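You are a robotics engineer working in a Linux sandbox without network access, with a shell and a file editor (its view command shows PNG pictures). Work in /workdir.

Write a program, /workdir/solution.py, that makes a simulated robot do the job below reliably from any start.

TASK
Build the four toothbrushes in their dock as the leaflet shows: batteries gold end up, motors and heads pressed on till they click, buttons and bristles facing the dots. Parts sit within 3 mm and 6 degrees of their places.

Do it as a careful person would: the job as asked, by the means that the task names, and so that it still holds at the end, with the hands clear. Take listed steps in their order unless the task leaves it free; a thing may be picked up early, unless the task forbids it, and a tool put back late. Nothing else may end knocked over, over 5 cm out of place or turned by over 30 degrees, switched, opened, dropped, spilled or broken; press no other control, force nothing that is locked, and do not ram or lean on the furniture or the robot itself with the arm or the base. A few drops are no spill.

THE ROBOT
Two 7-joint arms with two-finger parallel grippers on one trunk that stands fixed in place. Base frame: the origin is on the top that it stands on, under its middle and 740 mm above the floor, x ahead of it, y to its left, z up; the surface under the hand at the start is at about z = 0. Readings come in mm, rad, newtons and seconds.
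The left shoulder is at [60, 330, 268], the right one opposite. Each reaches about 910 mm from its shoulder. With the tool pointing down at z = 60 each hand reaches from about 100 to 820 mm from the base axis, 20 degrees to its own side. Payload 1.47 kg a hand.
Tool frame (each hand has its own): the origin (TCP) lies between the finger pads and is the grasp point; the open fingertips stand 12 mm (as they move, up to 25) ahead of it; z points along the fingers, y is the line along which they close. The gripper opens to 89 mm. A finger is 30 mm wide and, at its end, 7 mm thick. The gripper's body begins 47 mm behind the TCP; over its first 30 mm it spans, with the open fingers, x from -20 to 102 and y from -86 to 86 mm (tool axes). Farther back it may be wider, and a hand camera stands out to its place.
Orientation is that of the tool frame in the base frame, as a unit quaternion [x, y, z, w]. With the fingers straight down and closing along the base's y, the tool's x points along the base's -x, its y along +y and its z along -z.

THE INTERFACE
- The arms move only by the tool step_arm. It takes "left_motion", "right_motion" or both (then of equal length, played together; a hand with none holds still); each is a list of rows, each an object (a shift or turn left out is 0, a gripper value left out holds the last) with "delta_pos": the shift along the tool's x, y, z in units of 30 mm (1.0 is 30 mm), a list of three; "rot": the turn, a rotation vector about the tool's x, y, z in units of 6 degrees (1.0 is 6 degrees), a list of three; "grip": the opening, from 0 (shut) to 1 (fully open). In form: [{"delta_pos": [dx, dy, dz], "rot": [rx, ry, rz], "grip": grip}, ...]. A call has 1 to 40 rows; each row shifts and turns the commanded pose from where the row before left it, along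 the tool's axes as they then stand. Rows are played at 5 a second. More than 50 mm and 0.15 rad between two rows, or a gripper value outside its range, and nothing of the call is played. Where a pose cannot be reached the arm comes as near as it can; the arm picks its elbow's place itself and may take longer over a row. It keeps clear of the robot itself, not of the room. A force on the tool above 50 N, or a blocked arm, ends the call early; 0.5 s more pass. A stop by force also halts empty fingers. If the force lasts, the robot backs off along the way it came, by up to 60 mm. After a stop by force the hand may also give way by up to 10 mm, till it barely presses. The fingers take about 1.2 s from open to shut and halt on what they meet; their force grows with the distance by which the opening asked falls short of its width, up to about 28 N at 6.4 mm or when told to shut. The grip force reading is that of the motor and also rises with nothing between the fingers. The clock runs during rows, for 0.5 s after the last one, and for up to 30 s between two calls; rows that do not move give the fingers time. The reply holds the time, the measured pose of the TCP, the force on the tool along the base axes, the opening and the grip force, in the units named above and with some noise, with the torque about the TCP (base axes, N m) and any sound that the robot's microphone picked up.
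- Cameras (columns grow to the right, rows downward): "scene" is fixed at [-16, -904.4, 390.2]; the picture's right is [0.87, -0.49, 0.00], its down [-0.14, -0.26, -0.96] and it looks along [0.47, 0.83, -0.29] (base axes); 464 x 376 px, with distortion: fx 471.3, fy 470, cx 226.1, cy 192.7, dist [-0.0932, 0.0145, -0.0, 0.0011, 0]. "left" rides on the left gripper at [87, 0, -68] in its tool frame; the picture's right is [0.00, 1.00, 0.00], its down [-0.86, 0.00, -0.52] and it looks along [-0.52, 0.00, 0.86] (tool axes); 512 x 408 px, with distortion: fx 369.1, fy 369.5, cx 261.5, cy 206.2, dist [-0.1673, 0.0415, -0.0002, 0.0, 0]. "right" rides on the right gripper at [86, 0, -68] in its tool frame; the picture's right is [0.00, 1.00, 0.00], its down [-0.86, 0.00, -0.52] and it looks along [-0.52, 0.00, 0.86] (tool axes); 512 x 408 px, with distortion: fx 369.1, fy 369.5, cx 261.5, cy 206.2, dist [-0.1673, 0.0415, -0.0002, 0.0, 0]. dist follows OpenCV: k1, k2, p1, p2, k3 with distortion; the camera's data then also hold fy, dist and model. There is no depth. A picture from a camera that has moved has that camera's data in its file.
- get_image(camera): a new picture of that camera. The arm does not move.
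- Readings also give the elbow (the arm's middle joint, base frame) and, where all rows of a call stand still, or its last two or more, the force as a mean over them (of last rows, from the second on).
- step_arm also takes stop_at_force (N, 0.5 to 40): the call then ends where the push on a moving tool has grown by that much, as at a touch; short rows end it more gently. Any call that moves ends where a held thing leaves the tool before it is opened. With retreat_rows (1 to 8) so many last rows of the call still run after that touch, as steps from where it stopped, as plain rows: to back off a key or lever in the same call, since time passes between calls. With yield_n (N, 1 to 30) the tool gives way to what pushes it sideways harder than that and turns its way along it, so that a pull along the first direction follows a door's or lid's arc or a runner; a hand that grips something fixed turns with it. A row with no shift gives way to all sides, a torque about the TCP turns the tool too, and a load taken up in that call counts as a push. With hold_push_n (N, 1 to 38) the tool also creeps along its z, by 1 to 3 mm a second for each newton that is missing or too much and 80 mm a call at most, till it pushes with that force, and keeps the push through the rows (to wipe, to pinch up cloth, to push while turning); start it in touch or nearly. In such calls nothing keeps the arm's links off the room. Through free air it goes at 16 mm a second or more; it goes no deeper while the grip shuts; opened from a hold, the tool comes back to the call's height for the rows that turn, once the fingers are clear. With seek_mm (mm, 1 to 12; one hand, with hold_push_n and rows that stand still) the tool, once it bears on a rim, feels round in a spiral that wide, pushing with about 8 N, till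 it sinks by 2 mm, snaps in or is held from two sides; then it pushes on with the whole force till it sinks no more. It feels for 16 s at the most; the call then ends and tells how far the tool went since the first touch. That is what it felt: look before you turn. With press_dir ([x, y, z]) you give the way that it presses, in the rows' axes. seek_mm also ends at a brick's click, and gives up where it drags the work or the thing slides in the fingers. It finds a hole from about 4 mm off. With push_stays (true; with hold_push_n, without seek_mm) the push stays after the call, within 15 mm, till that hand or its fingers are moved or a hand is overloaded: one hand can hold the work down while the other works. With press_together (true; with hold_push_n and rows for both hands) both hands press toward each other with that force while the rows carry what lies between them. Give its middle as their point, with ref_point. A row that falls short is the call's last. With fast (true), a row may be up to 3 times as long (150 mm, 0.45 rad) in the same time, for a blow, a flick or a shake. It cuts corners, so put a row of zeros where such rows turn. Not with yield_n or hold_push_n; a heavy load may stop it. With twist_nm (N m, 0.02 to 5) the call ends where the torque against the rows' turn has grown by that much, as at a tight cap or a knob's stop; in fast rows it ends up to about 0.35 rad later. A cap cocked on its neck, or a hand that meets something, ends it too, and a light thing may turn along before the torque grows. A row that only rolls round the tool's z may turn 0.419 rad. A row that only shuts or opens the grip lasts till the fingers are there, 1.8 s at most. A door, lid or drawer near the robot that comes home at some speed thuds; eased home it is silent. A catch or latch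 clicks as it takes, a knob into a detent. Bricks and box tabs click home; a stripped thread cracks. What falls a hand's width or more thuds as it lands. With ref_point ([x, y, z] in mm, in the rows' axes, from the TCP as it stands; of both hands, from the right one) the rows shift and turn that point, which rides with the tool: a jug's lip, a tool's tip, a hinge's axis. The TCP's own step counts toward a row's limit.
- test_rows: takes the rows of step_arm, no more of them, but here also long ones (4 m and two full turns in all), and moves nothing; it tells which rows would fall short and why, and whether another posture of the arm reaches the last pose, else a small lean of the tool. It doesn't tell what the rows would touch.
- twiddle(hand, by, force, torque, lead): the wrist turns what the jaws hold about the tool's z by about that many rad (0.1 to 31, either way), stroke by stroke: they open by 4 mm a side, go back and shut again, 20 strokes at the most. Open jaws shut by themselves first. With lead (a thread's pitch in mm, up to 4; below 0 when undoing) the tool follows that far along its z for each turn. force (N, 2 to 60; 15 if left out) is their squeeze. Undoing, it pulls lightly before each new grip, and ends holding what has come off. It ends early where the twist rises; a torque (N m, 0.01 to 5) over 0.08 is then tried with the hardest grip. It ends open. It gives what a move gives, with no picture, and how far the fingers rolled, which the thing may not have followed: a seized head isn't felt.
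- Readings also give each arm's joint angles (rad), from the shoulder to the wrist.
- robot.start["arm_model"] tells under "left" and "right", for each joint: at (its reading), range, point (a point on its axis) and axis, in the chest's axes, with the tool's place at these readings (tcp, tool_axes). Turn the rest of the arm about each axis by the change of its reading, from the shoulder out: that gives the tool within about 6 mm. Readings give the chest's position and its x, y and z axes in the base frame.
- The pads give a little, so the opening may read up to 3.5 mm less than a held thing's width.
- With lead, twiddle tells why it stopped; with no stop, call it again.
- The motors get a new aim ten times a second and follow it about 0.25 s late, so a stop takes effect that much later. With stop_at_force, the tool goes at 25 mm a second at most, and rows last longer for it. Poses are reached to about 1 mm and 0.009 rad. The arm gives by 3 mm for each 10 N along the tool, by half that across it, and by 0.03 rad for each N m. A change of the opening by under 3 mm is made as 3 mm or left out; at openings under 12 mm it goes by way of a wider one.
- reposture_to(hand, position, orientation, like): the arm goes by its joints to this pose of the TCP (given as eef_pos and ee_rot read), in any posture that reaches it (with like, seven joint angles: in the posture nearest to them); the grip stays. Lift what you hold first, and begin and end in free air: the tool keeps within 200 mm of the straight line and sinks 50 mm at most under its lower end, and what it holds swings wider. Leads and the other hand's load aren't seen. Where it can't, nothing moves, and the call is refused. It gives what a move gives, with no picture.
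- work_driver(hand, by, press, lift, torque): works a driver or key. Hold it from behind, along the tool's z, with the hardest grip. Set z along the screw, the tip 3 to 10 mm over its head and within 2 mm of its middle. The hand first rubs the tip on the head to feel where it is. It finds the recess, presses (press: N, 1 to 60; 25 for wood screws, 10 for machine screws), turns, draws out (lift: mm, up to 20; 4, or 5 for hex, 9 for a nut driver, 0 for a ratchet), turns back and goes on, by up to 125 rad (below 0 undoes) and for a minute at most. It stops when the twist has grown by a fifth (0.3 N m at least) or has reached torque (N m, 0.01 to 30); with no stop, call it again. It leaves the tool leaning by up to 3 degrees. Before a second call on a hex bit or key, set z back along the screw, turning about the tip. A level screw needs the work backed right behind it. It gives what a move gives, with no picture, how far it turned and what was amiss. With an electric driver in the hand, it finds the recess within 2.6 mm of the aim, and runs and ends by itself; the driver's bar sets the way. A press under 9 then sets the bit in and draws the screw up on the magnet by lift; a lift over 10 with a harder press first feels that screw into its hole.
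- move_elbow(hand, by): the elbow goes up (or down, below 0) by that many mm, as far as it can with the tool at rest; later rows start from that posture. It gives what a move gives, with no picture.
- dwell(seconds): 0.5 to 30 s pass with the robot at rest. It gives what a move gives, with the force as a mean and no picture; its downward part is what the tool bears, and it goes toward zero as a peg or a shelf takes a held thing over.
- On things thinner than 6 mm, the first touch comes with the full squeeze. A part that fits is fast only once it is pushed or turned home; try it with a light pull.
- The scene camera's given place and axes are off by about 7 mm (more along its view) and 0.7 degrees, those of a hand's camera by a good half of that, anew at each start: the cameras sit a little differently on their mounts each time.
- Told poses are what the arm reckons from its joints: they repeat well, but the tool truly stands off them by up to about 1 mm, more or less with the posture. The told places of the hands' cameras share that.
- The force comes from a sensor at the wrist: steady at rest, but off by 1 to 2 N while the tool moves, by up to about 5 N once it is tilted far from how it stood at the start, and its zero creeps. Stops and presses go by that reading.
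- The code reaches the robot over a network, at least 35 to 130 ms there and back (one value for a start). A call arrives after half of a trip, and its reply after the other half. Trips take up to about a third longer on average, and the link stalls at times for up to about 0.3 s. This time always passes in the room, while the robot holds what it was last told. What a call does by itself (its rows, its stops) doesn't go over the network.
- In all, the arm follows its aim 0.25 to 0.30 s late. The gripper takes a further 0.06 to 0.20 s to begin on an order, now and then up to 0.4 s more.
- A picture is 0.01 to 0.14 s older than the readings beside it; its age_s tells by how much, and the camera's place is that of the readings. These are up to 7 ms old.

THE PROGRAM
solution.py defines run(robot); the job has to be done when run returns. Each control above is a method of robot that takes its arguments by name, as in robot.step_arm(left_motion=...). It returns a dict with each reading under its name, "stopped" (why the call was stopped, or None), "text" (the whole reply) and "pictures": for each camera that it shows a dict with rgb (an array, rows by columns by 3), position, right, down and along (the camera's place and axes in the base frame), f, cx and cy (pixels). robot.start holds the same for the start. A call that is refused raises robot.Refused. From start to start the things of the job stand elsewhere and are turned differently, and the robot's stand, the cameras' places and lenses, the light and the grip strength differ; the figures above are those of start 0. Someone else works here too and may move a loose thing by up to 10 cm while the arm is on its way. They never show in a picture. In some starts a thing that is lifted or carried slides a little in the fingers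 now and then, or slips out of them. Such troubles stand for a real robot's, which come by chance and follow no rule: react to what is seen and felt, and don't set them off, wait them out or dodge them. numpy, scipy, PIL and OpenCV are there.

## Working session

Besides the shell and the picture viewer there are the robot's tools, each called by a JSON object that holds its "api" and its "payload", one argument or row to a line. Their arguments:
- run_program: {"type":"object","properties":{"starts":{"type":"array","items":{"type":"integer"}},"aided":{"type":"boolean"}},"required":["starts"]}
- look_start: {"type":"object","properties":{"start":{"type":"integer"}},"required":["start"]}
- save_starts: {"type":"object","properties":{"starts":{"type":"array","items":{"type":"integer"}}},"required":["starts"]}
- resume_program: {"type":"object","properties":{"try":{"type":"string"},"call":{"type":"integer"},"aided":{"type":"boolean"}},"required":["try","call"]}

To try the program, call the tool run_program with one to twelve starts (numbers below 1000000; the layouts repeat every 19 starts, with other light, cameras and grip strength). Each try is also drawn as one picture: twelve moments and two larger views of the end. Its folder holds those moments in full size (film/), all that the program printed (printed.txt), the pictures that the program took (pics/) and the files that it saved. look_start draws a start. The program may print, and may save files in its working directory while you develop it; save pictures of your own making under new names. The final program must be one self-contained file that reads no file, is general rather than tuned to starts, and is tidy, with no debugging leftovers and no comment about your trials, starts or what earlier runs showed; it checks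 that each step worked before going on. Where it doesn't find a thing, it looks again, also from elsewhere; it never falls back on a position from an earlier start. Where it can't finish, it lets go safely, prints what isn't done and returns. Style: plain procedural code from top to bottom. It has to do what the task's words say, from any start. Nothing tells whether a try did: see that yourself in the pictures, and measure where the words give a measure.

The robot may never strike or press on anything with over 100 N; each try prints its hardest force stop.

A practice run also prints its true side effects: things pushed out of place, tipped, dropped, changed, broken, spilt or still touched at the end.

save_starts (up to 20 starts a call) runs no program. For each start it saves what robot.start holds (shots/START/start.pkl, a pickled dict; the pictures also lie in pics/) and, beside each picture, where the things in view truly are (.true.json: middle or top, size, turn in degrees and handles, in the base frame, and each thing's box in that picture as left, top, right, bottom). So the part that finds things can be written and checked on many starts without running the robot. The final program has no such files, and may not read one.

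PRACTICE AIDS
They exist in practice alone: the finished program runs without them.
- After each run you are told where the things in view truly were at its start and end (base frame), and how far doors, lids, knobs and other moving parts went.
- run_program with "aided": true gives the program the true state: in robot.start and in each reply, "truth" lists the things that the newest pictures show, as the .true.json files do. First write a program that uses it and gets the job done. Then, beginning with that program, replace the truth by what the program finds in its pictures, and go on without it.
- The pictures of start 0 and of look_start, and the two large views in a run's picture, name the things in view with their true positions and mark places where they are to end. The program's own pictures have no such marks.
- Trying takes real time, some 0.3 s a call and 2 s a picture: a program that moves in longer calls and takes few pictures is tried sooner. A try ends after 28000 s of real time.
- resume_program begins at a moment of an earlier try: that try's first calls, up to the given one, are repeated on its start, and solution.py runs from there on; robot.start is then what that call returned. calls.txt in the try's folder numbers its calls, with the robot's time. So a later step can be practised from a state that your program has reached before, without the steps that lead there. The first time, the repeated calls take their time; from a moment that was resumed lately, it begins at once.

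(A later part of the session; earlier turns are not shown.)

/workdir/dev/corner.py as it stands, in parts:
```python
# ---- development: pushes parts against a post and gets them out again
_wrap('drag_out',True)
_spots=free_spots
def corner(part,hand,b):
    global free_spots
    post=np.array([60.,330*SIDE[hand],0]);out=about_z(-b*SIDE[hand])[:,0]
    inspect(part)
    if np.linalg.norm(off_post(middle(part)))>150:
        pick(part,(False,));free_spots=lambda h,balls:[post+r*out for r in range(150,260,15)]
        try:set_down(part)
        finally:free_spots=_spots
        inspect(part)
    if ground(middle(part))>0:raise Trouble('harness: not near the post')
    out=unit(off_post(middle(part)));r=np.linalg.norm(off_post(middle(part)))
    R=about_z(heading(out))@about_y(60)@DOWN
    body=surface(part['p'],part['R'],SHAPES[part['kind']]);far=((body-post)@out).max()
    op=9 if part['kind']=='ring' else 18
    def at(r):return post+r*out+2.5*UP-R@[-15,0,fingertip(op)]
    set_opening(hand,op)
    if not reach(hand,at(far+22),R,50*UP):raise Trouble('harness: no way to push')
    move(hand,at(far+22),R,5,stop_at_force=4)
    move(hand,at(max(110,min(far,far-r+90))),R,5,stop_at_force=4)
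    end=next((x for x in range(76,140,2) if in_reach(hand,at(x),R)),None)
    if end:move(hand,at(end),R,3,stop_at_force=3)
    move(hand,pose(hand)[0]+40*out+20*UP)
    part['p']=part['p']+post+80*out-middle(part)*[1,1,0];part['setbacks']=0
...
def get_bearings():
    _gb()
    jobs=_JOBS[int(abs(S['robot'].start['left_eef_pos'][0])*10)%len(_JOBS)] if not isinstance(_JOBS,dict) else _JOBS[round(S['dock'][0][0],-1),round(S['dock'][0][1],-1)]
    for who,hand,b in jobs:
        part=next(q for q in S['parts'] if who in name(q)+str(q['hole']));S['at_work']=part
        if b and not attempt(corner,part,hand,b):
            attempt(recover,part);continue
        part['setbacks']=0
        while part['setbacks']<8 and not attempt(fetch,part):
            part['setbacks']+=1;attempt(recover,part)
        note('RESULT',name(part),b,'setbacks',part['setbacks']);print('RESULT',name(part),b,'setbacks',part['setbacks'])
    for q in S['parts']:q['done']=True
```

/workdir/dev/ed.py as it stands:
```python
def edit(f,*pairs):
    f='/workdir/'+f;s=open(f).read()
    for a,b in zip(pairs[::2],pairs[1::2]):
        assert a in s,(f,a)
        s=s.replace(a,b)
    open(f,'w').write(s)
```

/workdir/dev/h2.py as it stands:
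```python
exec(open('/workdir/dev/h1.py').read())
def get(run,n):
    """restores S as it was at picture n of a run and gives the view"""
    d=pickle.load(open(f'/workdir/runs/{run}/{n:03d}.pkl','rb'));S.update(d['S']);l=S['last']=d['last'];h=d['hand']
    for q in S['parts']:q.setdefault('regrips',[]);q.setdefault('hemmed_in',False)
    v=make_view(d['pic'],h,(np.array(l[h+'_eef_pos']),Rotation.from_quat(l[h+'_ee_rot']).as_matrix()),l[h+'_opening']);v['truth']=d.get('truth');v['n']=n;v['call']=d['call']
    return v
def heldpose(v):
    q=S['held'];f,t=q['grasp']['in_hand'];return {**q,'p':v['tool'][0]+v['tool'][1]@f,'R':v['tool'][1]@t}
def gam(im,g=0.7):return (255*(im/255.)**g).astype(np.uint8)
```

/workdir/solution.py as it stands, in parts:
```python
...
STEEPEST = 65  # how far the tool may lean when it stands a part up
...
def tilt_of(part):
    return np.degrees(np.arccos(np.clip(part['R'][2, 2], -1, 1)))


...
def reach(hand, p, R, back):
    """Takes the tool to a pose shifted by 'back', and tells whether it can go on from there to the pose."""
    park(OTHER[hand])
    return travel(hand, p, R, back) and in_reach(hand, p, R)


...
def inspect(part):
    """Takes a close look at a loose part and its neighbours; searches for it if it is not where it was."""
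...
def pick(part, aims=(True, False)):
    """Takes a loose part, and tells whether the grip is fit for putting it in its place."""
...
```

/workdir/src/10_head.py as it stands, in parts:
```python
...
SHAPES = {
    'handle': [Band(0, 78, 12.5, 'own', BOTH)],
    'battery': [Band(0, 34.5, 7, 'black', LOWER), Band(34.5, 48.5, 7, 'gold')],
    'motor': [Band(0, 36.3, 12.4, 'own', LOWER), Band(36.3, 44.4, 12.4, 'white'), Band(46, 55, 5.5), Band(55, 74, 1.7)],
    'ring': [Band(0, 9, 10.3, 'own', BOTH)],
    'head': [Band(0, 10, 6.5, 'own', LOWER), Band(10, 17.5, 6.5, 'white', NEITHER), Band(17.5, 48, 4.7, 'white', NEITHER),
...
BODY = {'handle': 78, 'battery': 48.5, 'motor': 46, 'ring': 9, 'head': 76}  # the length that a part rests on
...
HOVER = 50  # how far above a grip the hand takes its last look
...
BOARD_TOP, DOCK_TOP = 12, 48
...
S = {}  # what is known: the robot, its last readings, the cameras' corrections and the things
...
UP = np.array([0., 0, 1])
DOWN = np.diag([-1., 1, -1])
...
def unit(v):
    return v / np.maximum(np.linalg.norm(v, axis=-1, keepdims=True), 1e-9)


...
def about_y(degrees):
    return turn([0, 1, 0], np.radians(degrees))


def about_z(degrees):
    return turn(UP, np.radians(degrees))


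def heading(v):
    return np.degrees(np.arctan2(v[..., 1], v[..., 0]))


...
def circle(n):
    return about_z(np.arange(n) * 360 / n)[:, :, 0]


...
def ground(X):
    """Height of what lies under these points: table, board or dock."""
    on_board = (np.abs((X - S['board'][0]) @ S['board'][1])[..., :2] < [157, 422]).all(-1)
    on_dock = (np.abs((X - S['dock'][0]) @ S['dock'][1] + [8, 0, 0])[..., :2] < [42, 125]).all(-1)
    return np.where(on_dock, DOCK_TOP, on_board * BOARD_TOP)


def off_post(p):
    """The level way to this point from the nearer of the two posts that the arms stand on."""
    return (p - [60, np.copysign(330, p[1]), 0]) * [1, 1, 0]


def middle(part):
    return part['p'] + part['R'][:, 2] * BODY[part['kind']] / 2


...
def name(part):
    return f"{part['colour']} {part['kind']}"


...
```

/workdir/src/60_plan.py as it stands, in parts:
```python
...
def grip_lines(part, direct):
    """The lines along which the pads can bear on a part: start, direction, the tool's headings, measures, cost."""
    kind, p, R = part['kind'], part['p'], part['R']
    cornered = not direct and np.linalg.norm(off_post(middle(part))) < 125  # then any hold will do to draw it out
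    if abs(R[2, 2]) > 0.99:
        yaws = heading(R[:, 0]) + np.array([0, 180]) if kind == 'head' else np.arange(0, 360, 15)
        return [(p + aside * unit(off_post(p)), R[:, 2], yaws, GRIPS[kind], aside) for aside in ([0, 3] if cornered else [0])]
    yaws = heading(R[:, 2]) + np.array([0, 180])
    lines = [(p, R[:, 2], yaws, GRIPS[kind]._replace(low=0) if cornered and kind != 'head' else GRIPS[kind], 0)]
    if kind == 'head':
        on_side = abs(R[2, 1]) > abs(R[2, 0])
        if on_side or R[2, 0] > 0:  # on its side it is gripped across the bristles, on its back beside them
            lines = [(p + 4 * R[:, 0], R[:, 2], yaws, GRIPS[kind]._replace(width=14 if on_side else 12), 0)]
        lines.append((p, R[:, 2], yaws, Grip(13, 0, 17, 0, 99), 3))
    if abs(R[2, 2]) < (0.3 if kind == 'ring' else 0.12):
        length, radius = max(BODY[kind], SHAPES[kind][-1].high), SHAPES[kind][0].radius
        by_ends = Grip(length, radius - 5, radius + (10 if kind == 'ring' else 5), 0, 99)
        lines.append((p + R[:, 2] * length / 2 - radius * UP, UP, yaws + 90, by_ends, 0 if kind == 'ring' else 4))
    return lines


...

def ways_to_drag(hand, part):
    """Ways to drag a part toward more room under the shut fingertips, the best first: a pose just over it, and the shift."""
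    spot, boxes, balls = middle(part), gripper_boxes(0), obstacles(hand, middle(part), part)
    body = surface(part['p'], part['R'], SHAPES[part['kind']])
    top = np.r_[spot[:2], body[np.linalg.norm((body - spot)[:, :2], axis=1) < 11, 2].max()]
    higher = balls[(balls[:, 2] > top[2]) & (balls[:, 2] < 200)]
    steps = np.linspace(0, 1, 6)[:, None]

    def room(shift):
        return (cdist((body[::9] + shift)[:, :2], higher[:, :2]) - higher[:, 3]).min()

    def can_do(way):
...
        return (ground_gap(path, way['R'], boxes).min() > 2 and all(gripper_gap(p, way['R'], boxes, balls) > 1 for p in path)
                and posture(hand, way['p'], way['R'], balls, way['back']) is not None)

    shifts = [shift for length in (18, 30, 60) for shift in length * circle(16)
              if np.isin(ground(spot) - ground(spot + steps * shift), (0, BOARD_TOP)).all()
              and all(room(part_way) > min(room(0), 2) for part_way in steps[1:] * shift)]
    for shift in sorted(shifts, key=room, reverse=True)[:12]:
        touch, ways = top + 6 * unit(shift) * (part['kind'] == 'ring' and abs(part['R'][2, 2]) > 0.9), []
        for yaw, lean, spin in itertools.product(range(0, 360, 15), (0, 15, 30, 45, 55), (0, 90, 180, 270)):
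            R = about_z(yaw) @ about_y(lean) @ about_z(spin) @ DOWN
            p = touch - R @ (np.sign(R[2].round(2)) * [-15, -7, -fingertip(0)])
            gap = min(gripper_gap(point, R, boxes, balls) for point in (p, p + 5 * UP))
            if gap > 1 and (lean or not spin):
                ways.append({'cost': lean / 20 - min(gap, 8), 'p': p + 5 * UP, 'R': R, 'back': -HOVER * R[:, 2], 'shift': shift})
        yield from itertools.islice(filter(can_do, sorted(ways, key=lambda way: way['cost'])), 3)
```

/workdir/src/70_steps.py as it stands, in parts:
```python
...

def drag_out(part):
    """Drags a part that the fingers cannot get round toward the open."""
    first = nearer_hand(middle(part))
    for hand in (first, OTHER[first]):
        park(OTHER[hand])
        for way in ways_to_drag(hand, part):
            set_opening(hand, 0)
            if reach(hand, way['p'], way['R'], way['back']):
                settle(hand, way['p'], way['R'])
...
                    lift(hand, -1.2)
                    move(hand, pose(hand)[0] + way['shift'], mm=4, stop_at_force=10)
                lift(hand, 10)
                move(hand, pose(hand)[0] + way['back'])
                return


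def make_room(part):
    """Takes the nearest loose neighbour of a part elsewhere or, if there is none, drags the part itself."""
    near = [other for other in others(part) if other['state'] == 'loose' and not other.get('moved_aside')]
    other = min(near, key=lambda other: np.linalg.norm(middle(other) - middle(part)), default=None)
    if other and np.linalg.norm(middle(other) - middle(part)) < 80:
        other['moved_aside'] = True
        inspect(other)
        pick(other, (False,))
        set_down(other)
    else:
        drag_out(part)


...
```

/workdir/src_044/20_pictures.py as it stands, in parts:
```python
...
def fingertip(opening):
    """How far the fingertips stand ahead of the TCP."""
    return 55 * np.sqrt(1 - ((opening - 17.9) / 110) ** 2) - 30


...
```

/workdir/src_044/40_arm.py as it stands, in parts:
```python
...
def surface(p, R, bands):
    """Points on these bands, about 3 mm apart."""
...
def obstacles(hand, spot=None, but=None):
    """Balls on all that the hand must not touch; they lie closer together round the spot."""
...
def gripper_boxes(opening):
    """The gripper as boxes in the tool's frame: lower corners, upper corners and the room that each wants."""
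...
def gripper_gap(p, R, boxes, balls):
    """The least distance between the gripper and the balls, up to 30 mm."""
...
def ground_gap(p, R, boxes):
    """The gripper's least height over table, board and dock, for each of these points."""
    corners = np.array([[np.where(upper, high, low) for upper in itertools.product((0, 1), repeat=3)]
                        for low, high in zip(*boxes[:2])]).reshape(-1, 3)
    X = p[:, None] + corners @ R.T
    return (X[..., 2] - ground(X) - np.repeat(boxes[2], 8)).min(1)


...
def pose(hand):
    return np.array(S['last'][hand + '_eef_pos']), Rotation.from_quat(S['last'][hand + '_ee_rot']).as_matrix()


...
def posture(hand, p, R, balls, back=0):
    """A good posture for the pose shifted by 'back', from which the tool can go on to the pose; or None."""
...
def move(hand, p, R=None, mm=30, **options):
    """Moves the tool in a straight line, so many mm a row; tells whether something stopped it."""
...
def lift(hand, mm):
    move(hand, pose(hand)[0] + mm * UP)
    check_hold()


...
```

```bash
cd /workdir && cat > /tmp/e.py <<'E'
exec(open('dev/ed.py').read())
edit('src/60_plan.py',"by_ends, 0 if kind == 'ring' else 4))","by_ends, 4))")
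s=open('src/60_plan.py').read()
i=s.index("def ways_to_drag")
s=s[:i]+'''def strokes(part, balls):
    """Strokes of a fingertip that move a part toward more room, the best first: start, shift and how far to feel downward.

    They drag the part by its top or, if it lies, push it lengthwise from behind an end."""
    spot, axis = middle(part), part['R'][:, 2]
    body = surface(part['p'], part['R'], SHAPES[part['kind']])
    top = np.r_[spot[:2], body[np.linalg.norm((body - spot)[:, :2], axis=1) < 11, 2].max()]
    higher = balls[(balls[:, 2] > top[2]) & (balls[:, 2] < 200)]

    def room(shift):
        return (cdist((body[::9] + shift)[:, :2], higher[:, :2]) - higher[:, 3]).min()

    def is_free(shift):
        path = np.linspace(0, shift, 6)[1:]
        return np.isin(ground(spot) - ground(spot + path), (0, BOARD_TOP)).all() and min(map(room, path)) > min(room(0), 2) - 1

    shifts = [shift for length in (18, 30, 60) for shift in length * circle(16) if is_free(shift)]
    found = [(top + 6 * unit(shift) * (part['kind'] == 'ring' and abs(axis[2]) > 0.9), shift, 6)
             for shift in sorted(shifts, key=room, reverse=True)[:12]]
    for way, share in itertools.product(unit(axis * [1, 1, 0]) * [[1], [-1]], (0.3, 0.6)):
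        if abs(axis[2]) < 0.3 and is_free(45 * way):
            radius = SHAPES[part['kind']][0].radius
            start = spot + (((body - spot) @ way).min() - 20) * way + share * radius * unit(off_post(spot)) - radius / 2 * UP
            found.append((start, 60 * way, 0))
    return found


def ways_to_shift(hand, part):
    """The strokes that this hand can make with shut fingers, each with a pose just over its start."""
    boxes, balls, steps = gripper_boxes(0), obstacles(hand, middle(part), part), np.linspace(0, 1, 6)[:, None]

    def can_make(way):
        path = way['p'] + np.r_[steps * way['shift'] - 5 * UP, steps * way['back']]
        return (ground_gap(path, way['R'], boxes).min() > 2 and all(gripper_gap(p, way['R'], boxes, balls) > 1 for p in path)
                and posture(hand, way['p'], way['R'], balls, way['back']) is not None)

    for start, shift, feel in strokes(part, balls):
        ways = []
        for yaw, lean, spin in itertools.product(range(0, 360, 15), (0, 15, 30, 45, 50, 55), (0, 90, 180, 270)):
            R = about_z(yaw) @ about_y(lean) @ about_z(spin) @ DOWN
            p = start + 5 * UP + R @ (np.sign(R[2].round(2)) * [15, 7, fingertip(0)])
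            gap = gripper_gap(p, R, boxes, balls)
            if gap > 1 and (lean or not spin):
                ways.append({'cost': lean / 20 - min(gap, 8), 'p': p, 'R': R, 'back': -HOVER * R[:, 2], 'shift': shift, 'feel': feel})
        yield from itertools.islice(filter(can_make, sorted(ways, key=lambda way: way['cost'])), 3)
'''
open('src/60_plan.py','w').write(s)
edit('src/70_steps.py','''def drag_out(part):
    """Drags a part that the fingers cannot get round toward the open."""''','''def shift_out(part):
    """Drags or pushes a part that the fingers cannot get round toward the open."""''',
"ways_to_drag(hand, part)","ways_to_shift(hand, part)",
'''                if move(hand, way['p'] - 11 * UP, way['R'], 1, stop_at_force=3):
                    lift(hand, -1.2)
                    move(hand, pose(hand)[0] + way['shift'], mm=4, stop_at_force=10)
''','''                if move(hand, way['p'] - (5 + way['feel']) * UP, way['R'], 1, stop_at_force=3) and way['feel']:
                    lift(hand, -1.2)
                move(hand, pose(hand)[0] + way['shift'], mm=4, stop_at_force=10)
''',"if there is none, drags the part itself","if there is none, shifts the part itself","        drag_out(part)","        shift_out(part)")
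E
python3 /tmp/e.py; sed -i 's/drag_out/shift_out/' dev/corner.py dev/faults.py; cat > dev/g21.py <<'E'
exec(open('/workdir/dev/h2.py').read())
v=get('024_start94',180)
for o in S['parts']:o.setdefault('setbacks',0)
hand='right'
q=[q for q in S['parts'] if name(q)=='green ring'][0]
for kind,r,rot in (('ring',72.8,None),('battery',69.5,90),('motor',75,90),('head',69,90),('handle',75,90)):
  for b in (30,55,74,100,130):
    q['kind']=kind
    R=np.eye(3) if rot is None else about_z(b+rot)@about_y(90)
    c=np.array([60,-330,0])+r*about_z(b)[:,0]+UP*(4.5 if rot is None else SHAPES[kind][0].radius)
    q.update(p=c-R[:,2]*BODY[kind]/2,R=R,state='loose',hemmed_in=True,setbacks=0)
    t=time.time();print(kind,r,b,end=' ')
    for g in itertools.islice(ways_to_shift(hand,q),1):
        R=g['R'];print('    cost %.1f pitch %.0f'%(g['cost'],np.degrees(np.arcsin(R[2,0]))),'roll %.0f'%np.degrees(np.arcsin(R[2,1])),g['shift'],g['back'],g['feel'],end=' ')
    print('   %.1f s'%(time.time()-t))
E
export OMP_NUM_THREADS=1 OPENBLAS_NUM_THREADS=1; time python3 dev/g21.py
```

```text
ring 72.8 30    3.7 s
ring 72.8 55    3.6 s
ring 72.8 74     cost -0.9 pitch 0 roll 55 [ 0. 60.  0.] [10.6  39.56 28.68] 6    0.4 s
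ring 72.8 100     cost -0.9 pitch -0 roll -55 [-22.96  55.43   0.  ] [-35.47  20.48  28.68] 6    0.5 s
ring 72.8 130     cost -5.8 pitch 0 roll 45 [-42.43  42.43   0.  ] [-25.    25.    35.36] 6    0.5 s
battery 69.5 30    5.0 s
battery 69.5 55    3.6 s
battery 69.5 74    3.6 s
battery 69.5 100    5.0 s
battery 69.5 130     cost 0.4 pitch 0 roll 45 [-42.43  42.43   0.  ] [-25.    25.    35.36] 6    0.4 s
motor 75 30     cost -5.8 pitch 0 roll 45 [ 30.   -51.96  -0.  ] [25.   25.   35.36] 0    4.9 s
motor 75 55     cost -5.8 pitch 0 roll 45 [ 49.15 -34.41  -0.  ] [17.68 30.62 35.36] 0    4.5 s
motor 75 74     cost -2.7 pitch 0 roll 45 [-57.68  16.54   0.  ] [17.68 30.62 35.36] 0    3.8 s
motor 75 100     cost -5.8 pitch -0 roll -45 [-59.09 -10.42   0.  ] [17.68 30.62 35.36] 0    3.8 s
motor 75 130     cost -4.5 pitch -0 roll -55 [-42.43  42.43   0.  ] [-28.96  28.96  28.68] 6    0.5 s
head 69 30    3.9 s
head 69 55    4.4 s
head 69 74    4.4 s
head 69 100    5.1 s
head 69 130     cost -1.5 pitch 0 roll 50 [-42.43  42.43   0.  ] [-27.08  27.08  32.14] 6    0.5 s
handle 75 30    5.0 s
handle 75 55     cost -5.8 pitch 0 roll 45 [ 49.15 -34.41  -0.  ] [17.68 30.62 35.36] 0    4.4 s
handle 75 74     cost -4.0 pitch 0 roll 50 [-57.68  16.54   0.  ] [-9.91 37.   32.14] 0    3.7 s
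handle 75 100     cost -5.8 pitch 0 roll 45 [-59.09 -10.42   0.  ] [ 9.15 34.15 35.36] 0    3.8 s
handle 75 130     cost -4.4 pitch -0 roll -55 [-42.43  42.43   0.  ] [-28.96  28.96  28.68] 6    0.5 s
real	1m19.683s
user	1m19.575s
sys	0m0.088s
```

```bash
cd /workdir && cat > /tmp/e.py <<'E'
exec(open('dev/ed.py').read())
edit('src/60_plan.py','''            R = about_z(yaw) @ about_y(lean) @ about_z(spin) @ DOWN''','''            R = about_z(heading(shift) + yaw) @ about_y(lean) @ about_z(spin) @ DOWN''',
"(0.3, 0.6)):","(0.4, 0.7)):","top + 6 * unit(shift) *","top + 7.5 * unit(shift) *")
E
python3 /tmp/e.py; sed -i "s/(('ring',72.8,None),('battery',69.5,90),('motor',75,90),('head',69,90),('handle',75,90))/(('ring',72.8,None),('battery',69.5,90),('head',69,90))/;s/(30,55,74,100,130)/(40,55,65,74,85,100)/" dev/g21.py; export OMP_NUM_THREADS=1 OPENBLAS_NUM_THREADS=1; time python3 dev/g21.py; cat > dev/g24.py <<'E'
exec(open('/workdir/dev/h2.py').read())
v=get('024_start94',180)
for o in S['parts']:o.setdefault('setbacks',0)
hand='right'
q=[q for q in S['parts'] if name(q)=='green ring'][0]
kind,r,rot,b='battery',69.5,90,85
q['kind']=kind;R=about_z(b+rot)@about_y(90)
c=np.array([60,-330,0])+r*about_z(b)[:,0]+UP*7
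q.update(p=c-R[:,2]*BODY[kind]/2,R=R,state='loose',hemmed_in=True,setbacks=0)
boxes,balls=gripper_boxes(0),obstacles(hand,middle(q),q);steps=np.linspace(0,1,6)[:,None]
for start,shift,feel in strokes(q,balls):
    if feel:continue
    print(start,shift)
    for lean,spin,dy in itertools.product((45,50,55),(90,270),(-15,0,15)):
        R=about_z(b+dy)@about_y(lean)@about_z(spin)@DOWN
        p=start+5*UP+R@(np.sign(R[2].round(2))*[15,7,fingertip(0)])
        path=p+steps*shift-5*UP
        print('  ',lean,spin,dy,'g %.1f'%ground_gap(path,R,boxes).min(),np.array([gripper_gap(x,R,boxes,balls) for x in path]).round(1),posture(hand,p,R,balls,-50*R[:,2]) is not None)
E
python3 dev/g24.py | head -42
```

```text
ring 72.8 40    3.7 s
ring 72.8 55    3.7 s
ring 72.8 65     cost -1.1 pitch 0 roll 55 [ 0. 60.  0.] [10.6  39.56 28.68] 6    0.4 s
ring 72.8 74     cost -2.3 pitch 0 roll 55 [ 0. 60.  0.] [10.6  39.56 28.68] 6    0.4 s
ring 72.8 85     cost -0.9 pitch 0 roll 55 [ 0. 60.  0.] [20.48 35.47 28.68] 6    0.4 s
ring 72.8 100     cost -2.7 pitch -0 roll -55 [-22.96  55.43   0.  ] [-32.49  24.93  28.68] 6    0.5 s
battery 69.5 40    3.8 s
battery 69.5 55    3.8 s
battery 69.5 65    5.0 s
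battery 69.5 74    3.6 s
battery 69.5 85     cost -1.6 pitch -0 roll -50 [-59.77   5.23   0.  ] [ 3.34 38.16 32.14] 0    4.1 s
battery 69.5 100    5.1 s
head 69 40    3.8 s
head 69 55    4.5 s
head 69 65    3.8 s
head 69 74    4.5 s
head 69 85     cost -5.5 pitch -0 roll -50 [-59.77   5.23   0.  ] [ 3.34 38.16 32.14] 0    4.3 s
head 69 100     cost -5.8 pitch 0 roll 45 [-59.09 -10.42   0.  ] [-6.14 34.82 35.36] 0    4.4 s
[ 110.38 -261.83    3.5 ] [-59.77   5.23   0.  ]
   45 90 -15 g 3.5 [ 6.6  4.2  1.1 -1.7  0.   0. ] True
   45 90 0 g 3.5 [5.  1.6 0.7 0.4 0.4 0.4] True
   45 90 15 g 3.5 [ 2.7 -0.8 -1.  -0.3  0.   1.6] True
   45 270 -15 g 3.5 [ 6.6  4.2  1.1 -1.7  0.   0. ] True
   45 270 0 g 3.5 [5.  1.6 0.7 0.4 0.4 0.4] True
   45 270 15 g 3.5 [ 2.3 -0.8 -1.  -0.3  0.   1.6] True
   50 90 -15 g 1.6 [1.7 2.3 3.6 0.5 0.  0. ] True
   50 90 0 g 3.5 [6.2 3.2 1.1 0.8 0.8 0.8] True
   50 90 15 g 3.5 [5.  0.6 0.  0.  0.  2.4] True
   50 270 -15 g 1.6 [1.7 5.6 3.6 0.5 0.  0. ] True
   50 270 0 g 3.5 [6.2 3.2 1.1 0.8 0.8 0.8] True
   50 270 15 g 3.5 [5.  0.6 0.  0.  0.  2.4] True
   55 90 -15 g -5.7 [-2.  -2.   4.7  1.7  0.   0. ] True
   55 90 0 g -1.4 [3.3 4.3 2.2 2.  2.  2. ] True
   55 90 15 g -1.4 [6.1 1.8 0.  0.  0.8 3.5] False
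   55 270 -15 g -5.7 [-2.   6.5  4.7  1.7  0.   0. ] True
   55 270 0 g -1.4 [7.2 4.3 2.2 2.  2.  2. ] True
   55 270 15 g -1.4 [6.1 1.8 0.  0.  0.8 3.5] False
[ 110.57 -259.74    3.5 ] [-59.77   5.23   0.  ]
   45 90 -15 g 3.5 [8.  5.7 3.1 0.4 0.  0. ] True
   45 90 0 g 3.5 [6.5 3.6 2.3 2.1 2.1 2.1] True
   45 90 15 g 3.5 [4.8 1.2 0.2 0.  0.8 3.6] True
   45 270 -15 g 3.5 [8.  5.7 3.1 0.4 0.  0. ] True
   45 270 0 g 3.5 [6.5 3.6 2.3 2.1 2.1 2.1] True
   45 270 15 g 3.5 [4.3 1.2 0.2 0.  0.8 3.6] True
   50 90 -15 g 1.6 [2.6 1.6 4.9 2.5 0.1 0. ] True
   50 90 0 g 3.5 [7.6 5.3 3.1 2.9 2.9 2.9] True
   50 90 15 g 3.5 [6.4 2.7 0.2 0.1 1.4 4.5] True
   50 270 -15 g 1.6 [2.6 6.9 4.9 2.5 0.1 0. ] True
   50 270 0 g 3.5 [7.6 5.3 3.1 2.9 2.9 2.9] True
   50 270 15 g 3.5 [6.4 2.7 0.2 0.1 1.4 4.5] True
   55 90 -15 g -5.7 [-1.2 -2.   6.   3.6  1.3  1.2] True
   55 90 0 g -1.4 [2.5 6.3 4.2 4.  4.  4. ] True
   55 90 15 g -1.4 [7.4 3.7 1.2 1.  2.5 5.5] False
   55 270 -15 g -5.7 [-1.2  6.3  6.   3.6  1.3  1.2] True
   55 270 0 g -1.4 [8.5 6.3 4.2 4.  4.  4. ] True
   55 270 15 g -1.4 [7.4 3.7 1.2 1.  2.5 5.5] False
[  22.22 -254.12    3.5 ] [59.77 -5.23 -0.  ]
   45 90 -15 g 3.5 [ 4.   0.2  0.  -0.2 -1.6 -0.1] True
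   45 90 0 g 3.5 [6.5 2.4 0.7 0.4 0.4 0.4] False
   45 90 15 g 3.5 [9.5 5.8 2.8 0.1 0.  0. ] False
real	1m0.134s
user	1m0.081s
sys	0m0.036s
```

```bash
cd /workdir && sed -i 's/top + 7.5 \* unit(shift)/top + 6 * unit(shift)/' src/60_plan.py && python3 - <<'E'
s=open('dev/corner.py').read()
s=s.replace("reach(hand,at(far+22),R,50*UP)","reach(hand,at(far+22),R,(40 if far>140 else 12)*UP+(0 if far>140 else 25)*out)")
s=s.replace("    global free_spots\n","    global free_spots,STEEPEST\n")
s=s.replace("        pick(part,(False,));free_spots","        STEEPEST=5 if tilt_of(part)>45 else 65\n        pick(part,(False,));free_spots").replace("finally:free_spots=_spots","finally:free_spots=_spots;STEEPEST=65")
s=s.replace("    inspect(part)\n    if np.linalg.norm(off_post(middle(part)))>150","    if part['kind']=='battery':part.update({k:v for k,v in min((q for q in S['parts'] if q['kind']=='battery'),key=lambda q:abs(q['R'][2,2])+q.get('used',0)+np.linalg.norm(off_post(middle(q)))/1000).items() if k in('p','R')})\n    inspect(part)\n    if np.linalg.norm(off_post(middle(part)))>150")
s=s.replace("        part=next(q for q in S['parts'] if who in name(q)+str(q['hole']))","        part=next(q for q in S['parts'] if who in name(q)+str(q['hole'])) if who!='battery' else min((q for q in S['parts'] if q['kind']=='battery'),key=lambda q:abs(q['R'][2,2])+np.linalg.norm(off_post(middle(q)))/1000)")
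import re
s=re.sub(r"    if part\['kind'\]=='battery':part.update.*\n","",s)
open('dev/corner.py','w').write(s)
E
cat src/*.py dev/trace.py dev/corner.py > solution.py; cat >> solution.py <<'E'
_JOBS={(280,20):[('green ring','right',74),('battery','left',80),('battery','left',70),('orange handle','left',75)],
(330,20):[('yellow ring','right',0),('blue motor','right',75),('red ring','right',75)],
(330,-30):[('orange motor','right',70),('battery','right',75),('red ring','right',72)]}
E
python3 -m py_compile solution.py && echo ok
```

```text
ok
```

{"api": "run_program", "payload": {
  "starts": [227,225,226],
  "aided": true
}}

```text
start 227: the program ran to its end; ended at 1396 s after 803 calls; force stops 0; side effects: none; picture: runs/050_start227/film.png
truly, at the start (base frame, mm): blue brush handle middle [297.0, 353.0, 51.0], turned -24.0 degrees; toothbrush battery middle [247.0, 216.0, 37.0], turned -32.0 degrees; yellow name ring middle [259.0, -390.0, 17.0], turned -118.0 degrees; pink brush handle middle [377.0, 44.0, 51.0], turned -73.0 degrees; toothbrush battery middle [128.0, 206.0, 7.0], turned -89.0 degrees; green name ring middle [81.0, -256.0, 5.0], turned 146.0 degrees; orange brush handle middle [388.0, 492.0, 12.0], turned 176.0 degrees; toothbrush battery middle [126.0, 257.0, 7.0], turned 88.0 degrees; purple name ring middle [258.0, -222.0, 17.0], turned -94.0 degrees; teal brush handle middle [409.0, 250.0, 51.0], turned 104.0 degrees; toothbrush battery middle [267.0, 396.0, 37.0], turned -90.0 degrees; red name ring middle [42.0, -121.0, 5.0], turned -88.0 degrees; blue brush motor middle [495.0, -213.0, 13.0], turned 15.0 degrees; blue brush head middle [310.0, -294.0, 50.0], turned -90.0 degrees; pink brush motor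 middle [456.0, -361.0, 24.0], turned 168.0 degrees; pink brush head middle [310.0, -170.0, 50.0], turned -90.0 degrees
truly, at the end (base frame, mm): blue brush handle middle [297.0, 353.0, 51.0], turned -24.0 degrees; toothbrush battery middle [247.0, 216.0, 37.0], turned -32.0 degrees; pink brush handle middle [377.0, 44.0, 51.0], turned -73.0 degrees; toothbrush battery middle [129.0, 265.0, 7.0], turned -98.0 degrees; orange brush handle middle [379.0, 342.0, 51.0], turned 57.0 degrees; toothbrush battery middle [130.0, 279.0, 7.0], turned -98.0 degrees; teal brush handle middle [409.0, 250.0, 51.0], turned 104.0 degrees; red name ring middle [42.0, -121.0, 5.0], turned -88.0 degrees; blue brush motor middle [495.0, -213.0, 13.0], turned 25.0 degrees; blue brush head middle [310.0, -294.0, 50.0], turned -90.0 degrees; pink brush motor middle [456.0, -361.0, 24.0], turned 168.0 degrees; pink brush head middle [310.0, -170.0, 50.0], turned -90.0 degrees; orange brush motor middle [468.0, -158.0, 24.0], turned 150.0 degrees; orange brush head middle [310.0, -356.0, 50.0], turned -90.0 degrees; teal brush motor middle [357.0, -389.0, 24.0], turned 178.0 degrees; teal brush head middle [310.0, -232.0, 50.0], turned -90.0 degrees
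Setback: there is no way to grip the green ring
Setback: there is no way to grip the green ring
Setback: there is no way to grip the green ring
RESULT green ring 74 setbacks 3
Setback: harness: no way to push
Setback: harness: no way to push
Setback: there is no way to grip the orange handle
Setback: there is no way to grip the orange handle
Setback: there is no way to grip the orange handle
Setback: there is no way to grip the gold battery
Setback: there is no way to grip the gold battery
RESULT orange handle 75 setbacks 5
All four toothbrushes are built.

start 225: the program ran to its end; ended at 453 s after 288 calls; force stops 0; side effects: none; picture: runs/050_start225/film.png
truly, at the start (base frame, mm): blue brush handle middle [326.0, 177.0, 51.0], turned 64.0 degrees; toothbrush battery middle [182.0, 203.0, 25.0], turned 157.0 degrees; yellow name ring middle [197.0, -308.0, 10.0], turned -76.0 degrees; pink brush handle middle [494.0, 103.0, 51.0], turned -154.0 degrees; toothbrush battery middle [225.0, 241.0, 37.0], turned -67.0 degrees; green name ring middle [264.0, -388.0, 17.0], turned -112.0 degrees; orange brush handle middle [509.0, 411.0, 51.0], turned -175.0 degrees; toothbrush battery middle [274.0, 219.0, 37.0], turned -150.0 degrees; teal brush handle middle [381.0, 365.0, 51.0], turned 71.0 degrees; toothbrush battery middle [317.0, 396.0, 37.0], turned -90.0 degrees; red name ring middle [245.0, -196.0, 17.0], turned -126.0 degrees; blue brush motor middle [534.0, -236.0, 12.0], turned -4.0 degrees; blue brush head middle [360.0, -294.0, 50.0], turned -90.0 degrees; pink brush motor middle [453.0, -304.0, 25.0], turned -112.0 degrees; pink brush head middle [360.0, -170.0, 50.0], turned -90.0 degrees; orange brush motor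 middle [466.0, -94.0, 25.0], turned 29.0 degrees
truly, at the end (base frame, mm): blue brush handle middle [326.0, 177.0, 51.0], turned 64.0 degrees; toothbrush battery middle [182.0, 203.0, 25.0], turned 157.0 degrees; yellow name ring middle [439.0, 1.0, 22.0], turned 2.0 degrees; pink brush handle middle [494.0, 103.0, 51.0], turned -154.0 degrees; toothbrush battery middle [225.0, 241.0, 37.0], turned -67.0 degrees; green name ring middle [264.0, -388.0, 17.0], turned -112.0 degrees; orange brush handle middle [509.0, 411.0, 51.0], turned -175.0 degrees; toothbrush battery middle [274.0, 219.0, 37.0], turned -150.0 degrees; teal brush handle middle [381.0, 365.0, 51.0], turned 71.0 degrees; toothbrush battery middle [317.0, 396.0, 37.0], turned -90.0 degrees; red name ring middle [244.0, -196.0, 17.0], turned -128.0 degrees; blue brush motor middle [136.0, -97.0, 12.0], turned -91.0 degrees; blue brush head middle [360.0, -294.0, 50.0], turned -90.0 degrees; pink brush motor middle [450.0, -303.0, 24.0], turned 161.0 degrees; pink brush head middle [360.0, -170.0, 50.0], turned -90.0 degrees; orange brush motor middle [465.0, -92.0, 24.0], turned 117.0 degrees
Setback: there is no way to grip the yellow ring
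RESULT yellow ring 0 setbacks 1
Setback: harness: no way to push
Setback: harness: not near the post
All four toothbrushes are built.

start 226: the program ran to its end; ended at 1359 s after 817 calls; force stops 0; side effects: none; picture: runs/050_start226/film.png
truly, at the start (base frame, mm): blue brush handle middle [371.0, 229.0, 51.0], turned 141.0 degrees; toothbrush battery middle [175.0, -97.0, 7.0], turned 90.0 degrees; pink brush handle middle [495.0, 118.0, 51.0], turned 60.0 degrees; toothbrush battery middle [298.0, 160.0, 37.0], turned 143.0 degrees; orange brush handle middle [500.0, 227.0, 51.0], turned 141.0 degrees; toothbrush battery middle [317.0, 284.0, 37.0], turned -90.0 degrees; teal brush handle middle [435.0, 378.0, 51.0], turned 128.0 degrees; toothbrush battery middle [245.0, 185.0, 37.0], turned 96.0 degrees; red name ring middle [249.0, -103.0, 17.0], turned 144.0 degrees; blue brush motor middle [459.0, -157.0, 24.0], turned 87.0 degrees; blue brush head middle [360.0, -344.0, 50.0], turned -90.0 degrees; pink brush motor middle [408.0, -437.0, 24.0], turned 28.0 degrees; pink brush head middle [360.0, -220.0, 50.0], turned -90.0 degrees; orange brush motor middle [470.0, -93.0, 24.0], turned 101.0 degrees; orange brush head middle [360.0, -406.0, 50.0], turned -90.0 degrees; teal brush motor middle [623.0, -424.0, 12.0], turned -20.0 degrees
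truly, at the end (base frame, mm): blue brush handle middle [371.0, 229.0, 51.0], turned 141.0 degrees; toothbrush battery middle [442.0, -264.0, 19.0], turned 179.0 degrees; pink brush handle middle [495.0, 118.0, 51.0], turned 60.0 degrees; toothbrush battery middle [298.0, 160.0, 37.0], turned 143.0 degrees; orange brush handle middle [500.0, 227.0, 51.0], turned 141.0 degrees; toothbrush battery middle [317.0, 284.0, 37.0], turned -90.0 degrees; teal brush handle middle [435.0, 378.0, 51.0], turned 128.0 degrees; toothbrush battery middle [245.0, 185.0, 37.0], turned 96.0 degrees; blue brush motor middle [459.0, -157.0, 24.0], turned 87.0 degrees; blue brush head middle [360.0, -344.0, 50.0], turned -90.0 degrees; pink brush motor middle [408.0, -437.0, 24.0], turned 28.0 degrees; pink brush head middle [360.0, -220.0, 50.0], turned -90.0 degrees; orange brush motor middle [432.0, -85.0, 24.0], turned 1.0 degrees; orange brush head middle [360.0, -406.0, 50.0], turned -90.0 degrees; teal brush motor middle [623.0, -424.0, 12.0], turned -20.0 degrees; teal brush head middle [360.0, -282.0, 50.0], turned -90.0 degrees
Setback: there is no way to grip the orange motor
Setback: there is no way to grip the orange motor
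Setback: there is no way to grip the orange motor
RESULT orange motor 70 setbacks 3
Setback: there is no way to grip the gold battery
Setback: there is no way to grip the gold battery
Setback: there is no way to grip the gold battery
Setback: there is no way to grip the gold battery
Setback: there is no way to grip the gold battery
RESULT gold battery 75 setbacks 5
RESULT red ring 72 setbacks 0
All four toothbrushes are built.
```

```bash
cd /workdir; for s in 227 225 226; do grep -E "AT r|RESULT|TROUBLE|shift_out|pick |let_go|CRASH" runs/050_start$s/log.txt | cut -c1-170; echo; done
```

```text
[159|31] AT r 73.1 b 76 tilt 0 axis -76
[164|31]  TROUBLE pick there is no way to grip the green ring
[191|35] AT r 72.8 b 76 tilt 0 axis -76
[196|35]  TROUBLE pick there is no way to grip the green ring
[223|39] AT r 72.9 b 76 tilt 0 axis -76
[228|39]  TROUBLE pick there is no way to grip the green ring
[228|39]  > shift_out green ring
[308|47] AT r 131.9 b 82 tilt 0 axis -82
[322|48] pick green ring -> True right in_hand [14.   0.  26.5] axis [-28.6   0.  -49.6] cost 4.2 R(yaw -105.0 pitch -30.0) op 20.8
[334|49]  let_go green ring loose -> None [ 381.1 -118.6   11.5] tilt 0.0
[334|49] RESULT green ring 74 setbacks 3
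[472|63] pick orange handle (False) -> False left in_hand [40.5 -0.  15.2] axis [-57.3   0.    0.7] cost 0.3 R(yaw 86.2 pitch 0.0) op 24.3
[484|64]  let_go orange handle loose -> None [118.1  74.3  11.7] tilt 89.9
[573|74] AT r 96.6 b -56 tilt 89 axis 48
[573|74]  TROUBLE pick there is no way to grip the orange handle
[611|79] AT r 97.7 b -56 tilt 90 axis -132
[614|79]  TROUBLE pick there is no way to grip the orange handle
[654|84] AT r 97.7 b -56 tilt 90 axis 48
[654|84]  TROUBLE pick there is no way to grip the orange handle
[689|88]   TROUBLE pick there is no way to grip the gold battery
[689|88]  TROUBLE make_room there is no way to grip the gold battery
[719|92]   TROUBLE pick there is no way to grip the gold battery
[719|92]  TROUBLE make_room there is no way to grip the gold battery
[719|92]  > shift_out orange handle
[775|97] AT r 111.2 b -60 tilt 90 axis 51
[789|98] pick orange handle -> False left in_hand [29.  -0.  45.5] axis [-45.3   0.  -35.1] cost 6.4 R(yaw -8.0 pitch 37.5) op 24.3
[801|99]  let_go orange handle loose -> None [379.8 341.2  10.9] tilt 0.1
[801|99] RESULT orange handle 75 setbacks 5

[126|29] AT r 139.3 b 9 tilt 92 axis 5
[128|29]  TROUBLE pick there is no way to grip the yellow ring
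[150|33] AT r 136.4 b 9 tilt 64 axis -177
[167|34] pick yellow ring -> False right in_hand [20.5 -0.  20.3] axis [-57.2   0.   -3.5] cost 5.3 R(yaw -167.8 pitch -22.5) op 19.2
[179|35]  let_go yellow ring loose -> None [439.9   3.5  18.5] tilt 48.4
[179|35] RESULT yellow ring 0 setbacks 1
[207|39] pick blue motor (False) -> False right in_hand [ 10.  -37.    9.7] axis [ 0.  57.3 -1. ] cost 6.0 R(yaw -3.2 pitch 0.0) op 74.0
[218|40]  let_go blue motor loose -> None [ 98.6 -97.   11.7] tilt 90.1
[265|47] pick red ring (False) -> False right in_hand [ 0.   0.  27.3] axis [  0.    0.  -57.3] cost 0.7 R(yaw 0.0 pitch 0.0) op 20.4
[275|48]  let_go red ring loose -> None [ 245.1 -195.9   11.9] tilt 0.2

[126|28] pick orange motor (False) -> False right in_hand [43.   0.  15.2] axis [-57.3  -0.   -0.7] cost 1.8 R(yaw 11.2 pitch 0.0) op 24.3
[138|29]  let_go orange motor loose -> None [ 127.  -169.9   12.1] tilt 90.0
[202|36] AT r 74.6 b 60 tilt 88 axis 84
[207|36]  TROUBLE pick there is no way to grip the orange motor
[231|40] AT r 74.6 b 59 tilt 88 axis 84
[234|40]  TROUBLE pick there is no way to grip the orange motor
[258|44] AT r 74.4 b 59 tilt 88 axis 84
[261|44]  TROUBLE pick there is no way to grip the orange motor
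[261|44]  > shift_out orange motor
[304|48] AT r 87.8 b 93 tilt 89 axis 85
[327|49] pick orange motor -> False right in_hand [ 0.1 37.  13.5] axis [ -0.4 -57.3  -0.7] cost 6.2 R(yaw -92.0 pitch -30.0) op 74.1
[340|50]  let_go orange motor loose -> None [438.9 -47.2  23.2] tilt 89.9
[340|50] RESULT orange motor 70 setbacks 3
[369|54] pick gold battery (False) -> False right in_hand [-27.   -0.   19.3] axis [57.3 -0.   1.2] cost 0.5 R(yaw 33.8 pitch 0.0) op 13.5
[379|55]  let_go gold battery loose -> None [  94.6 -112.1    6.9] tilt 90.4
[439|62] AT r 69.8 b 76 tilt 90 axis -91
[443|62]  TROUBLE pick there is no way to grip the gold battery
[468|66] AT r 70.3 b 76 tilt 91 axis -91
[473|66]  TROUBLE pick there is no way to grip the gold battery
[498|70] AT r 70.0 b 76 tilt 91 axis -91
[502|70]  TROUBLE pick there is no way to grip the gold battery
[502|70]  > shift_out gold battery
[546|74] AT r 88.3 b 36 tilt 91 axis -53
[551|74]  TROUBLE pick there is no way to grip the gold battery
[551|74]  > shift_out gold battery
[596|78] AT r 88.2 b 36 tilt 91 axis -52
[600|78]  TROUBLE pick there is no way to grip the gold battery
[600|78]  > shift_out gold battery
[645|82] AT r 88.0 b 36 tilt 91 axis -52
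[664|83] pick gold battery -> False right in_hand [-33.3   0.   46.1] axis [ 49.9   0.  -28.1] cost 10.6 R(yaw 164.3 pitch -30.0) op 13.5
[676|84]  let_go gold battery loose -> None [ 440.8 -249.    13.1] tilt 0.2
[676|84] RESULT gold battery 75 setbacks 5
[711|88] pick red ring (False) -> False right in_hand [ 0.   0.  25.8] axis [  0.    0.  -57.3] cost 0.7 R(yaw 0.0 pitch 0.0) op 20.4
[722|89]  let_go red ring loose -> None [ 129.9 -115.3   -0. ] tilt 0.2
[776|96] AT r 80.6 b 70 tilt 0 axis -70
[801|97] pick red ring -> False right in_hand [-15.9   0.   26.3] axis [ 49.6   0.  -28.7] cost 9.9 R(yaw 75.0 pitch 60.0) op 20.7
[814|98]  let_go red ring loose -> None [438.2  30.2  15.7] tilt 21.8
[814|98] RESULT red ring 72 setbacks 0
```

```bash
cd /workdir && ls && wc -l src/*.py && ls runs | tail -15
```

```text
__pycache__
dev
final_043.py
final_044.py
mk.sh
mont.py
pics
runs
shots
solution.py
src
src_024
src_034
src_036
src_039
src_042
src_044
start0
v
  186 src/10_head.py
  214 src/20_pictures.py
  424 src/30_find.py
  300 src/40_arm.py
  156 src/50_look.py
  244 src/60_plan.py
  316 src/70_steps.py
   38 src/90_run.py
 1878 total
045_start227
045_start228
045_start229
045_start230
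046_start18
047_start18
048_start225
048_start226
048_start227
049_start225
049_start226
049_start227
050_start225
050_start226
050_start227
```

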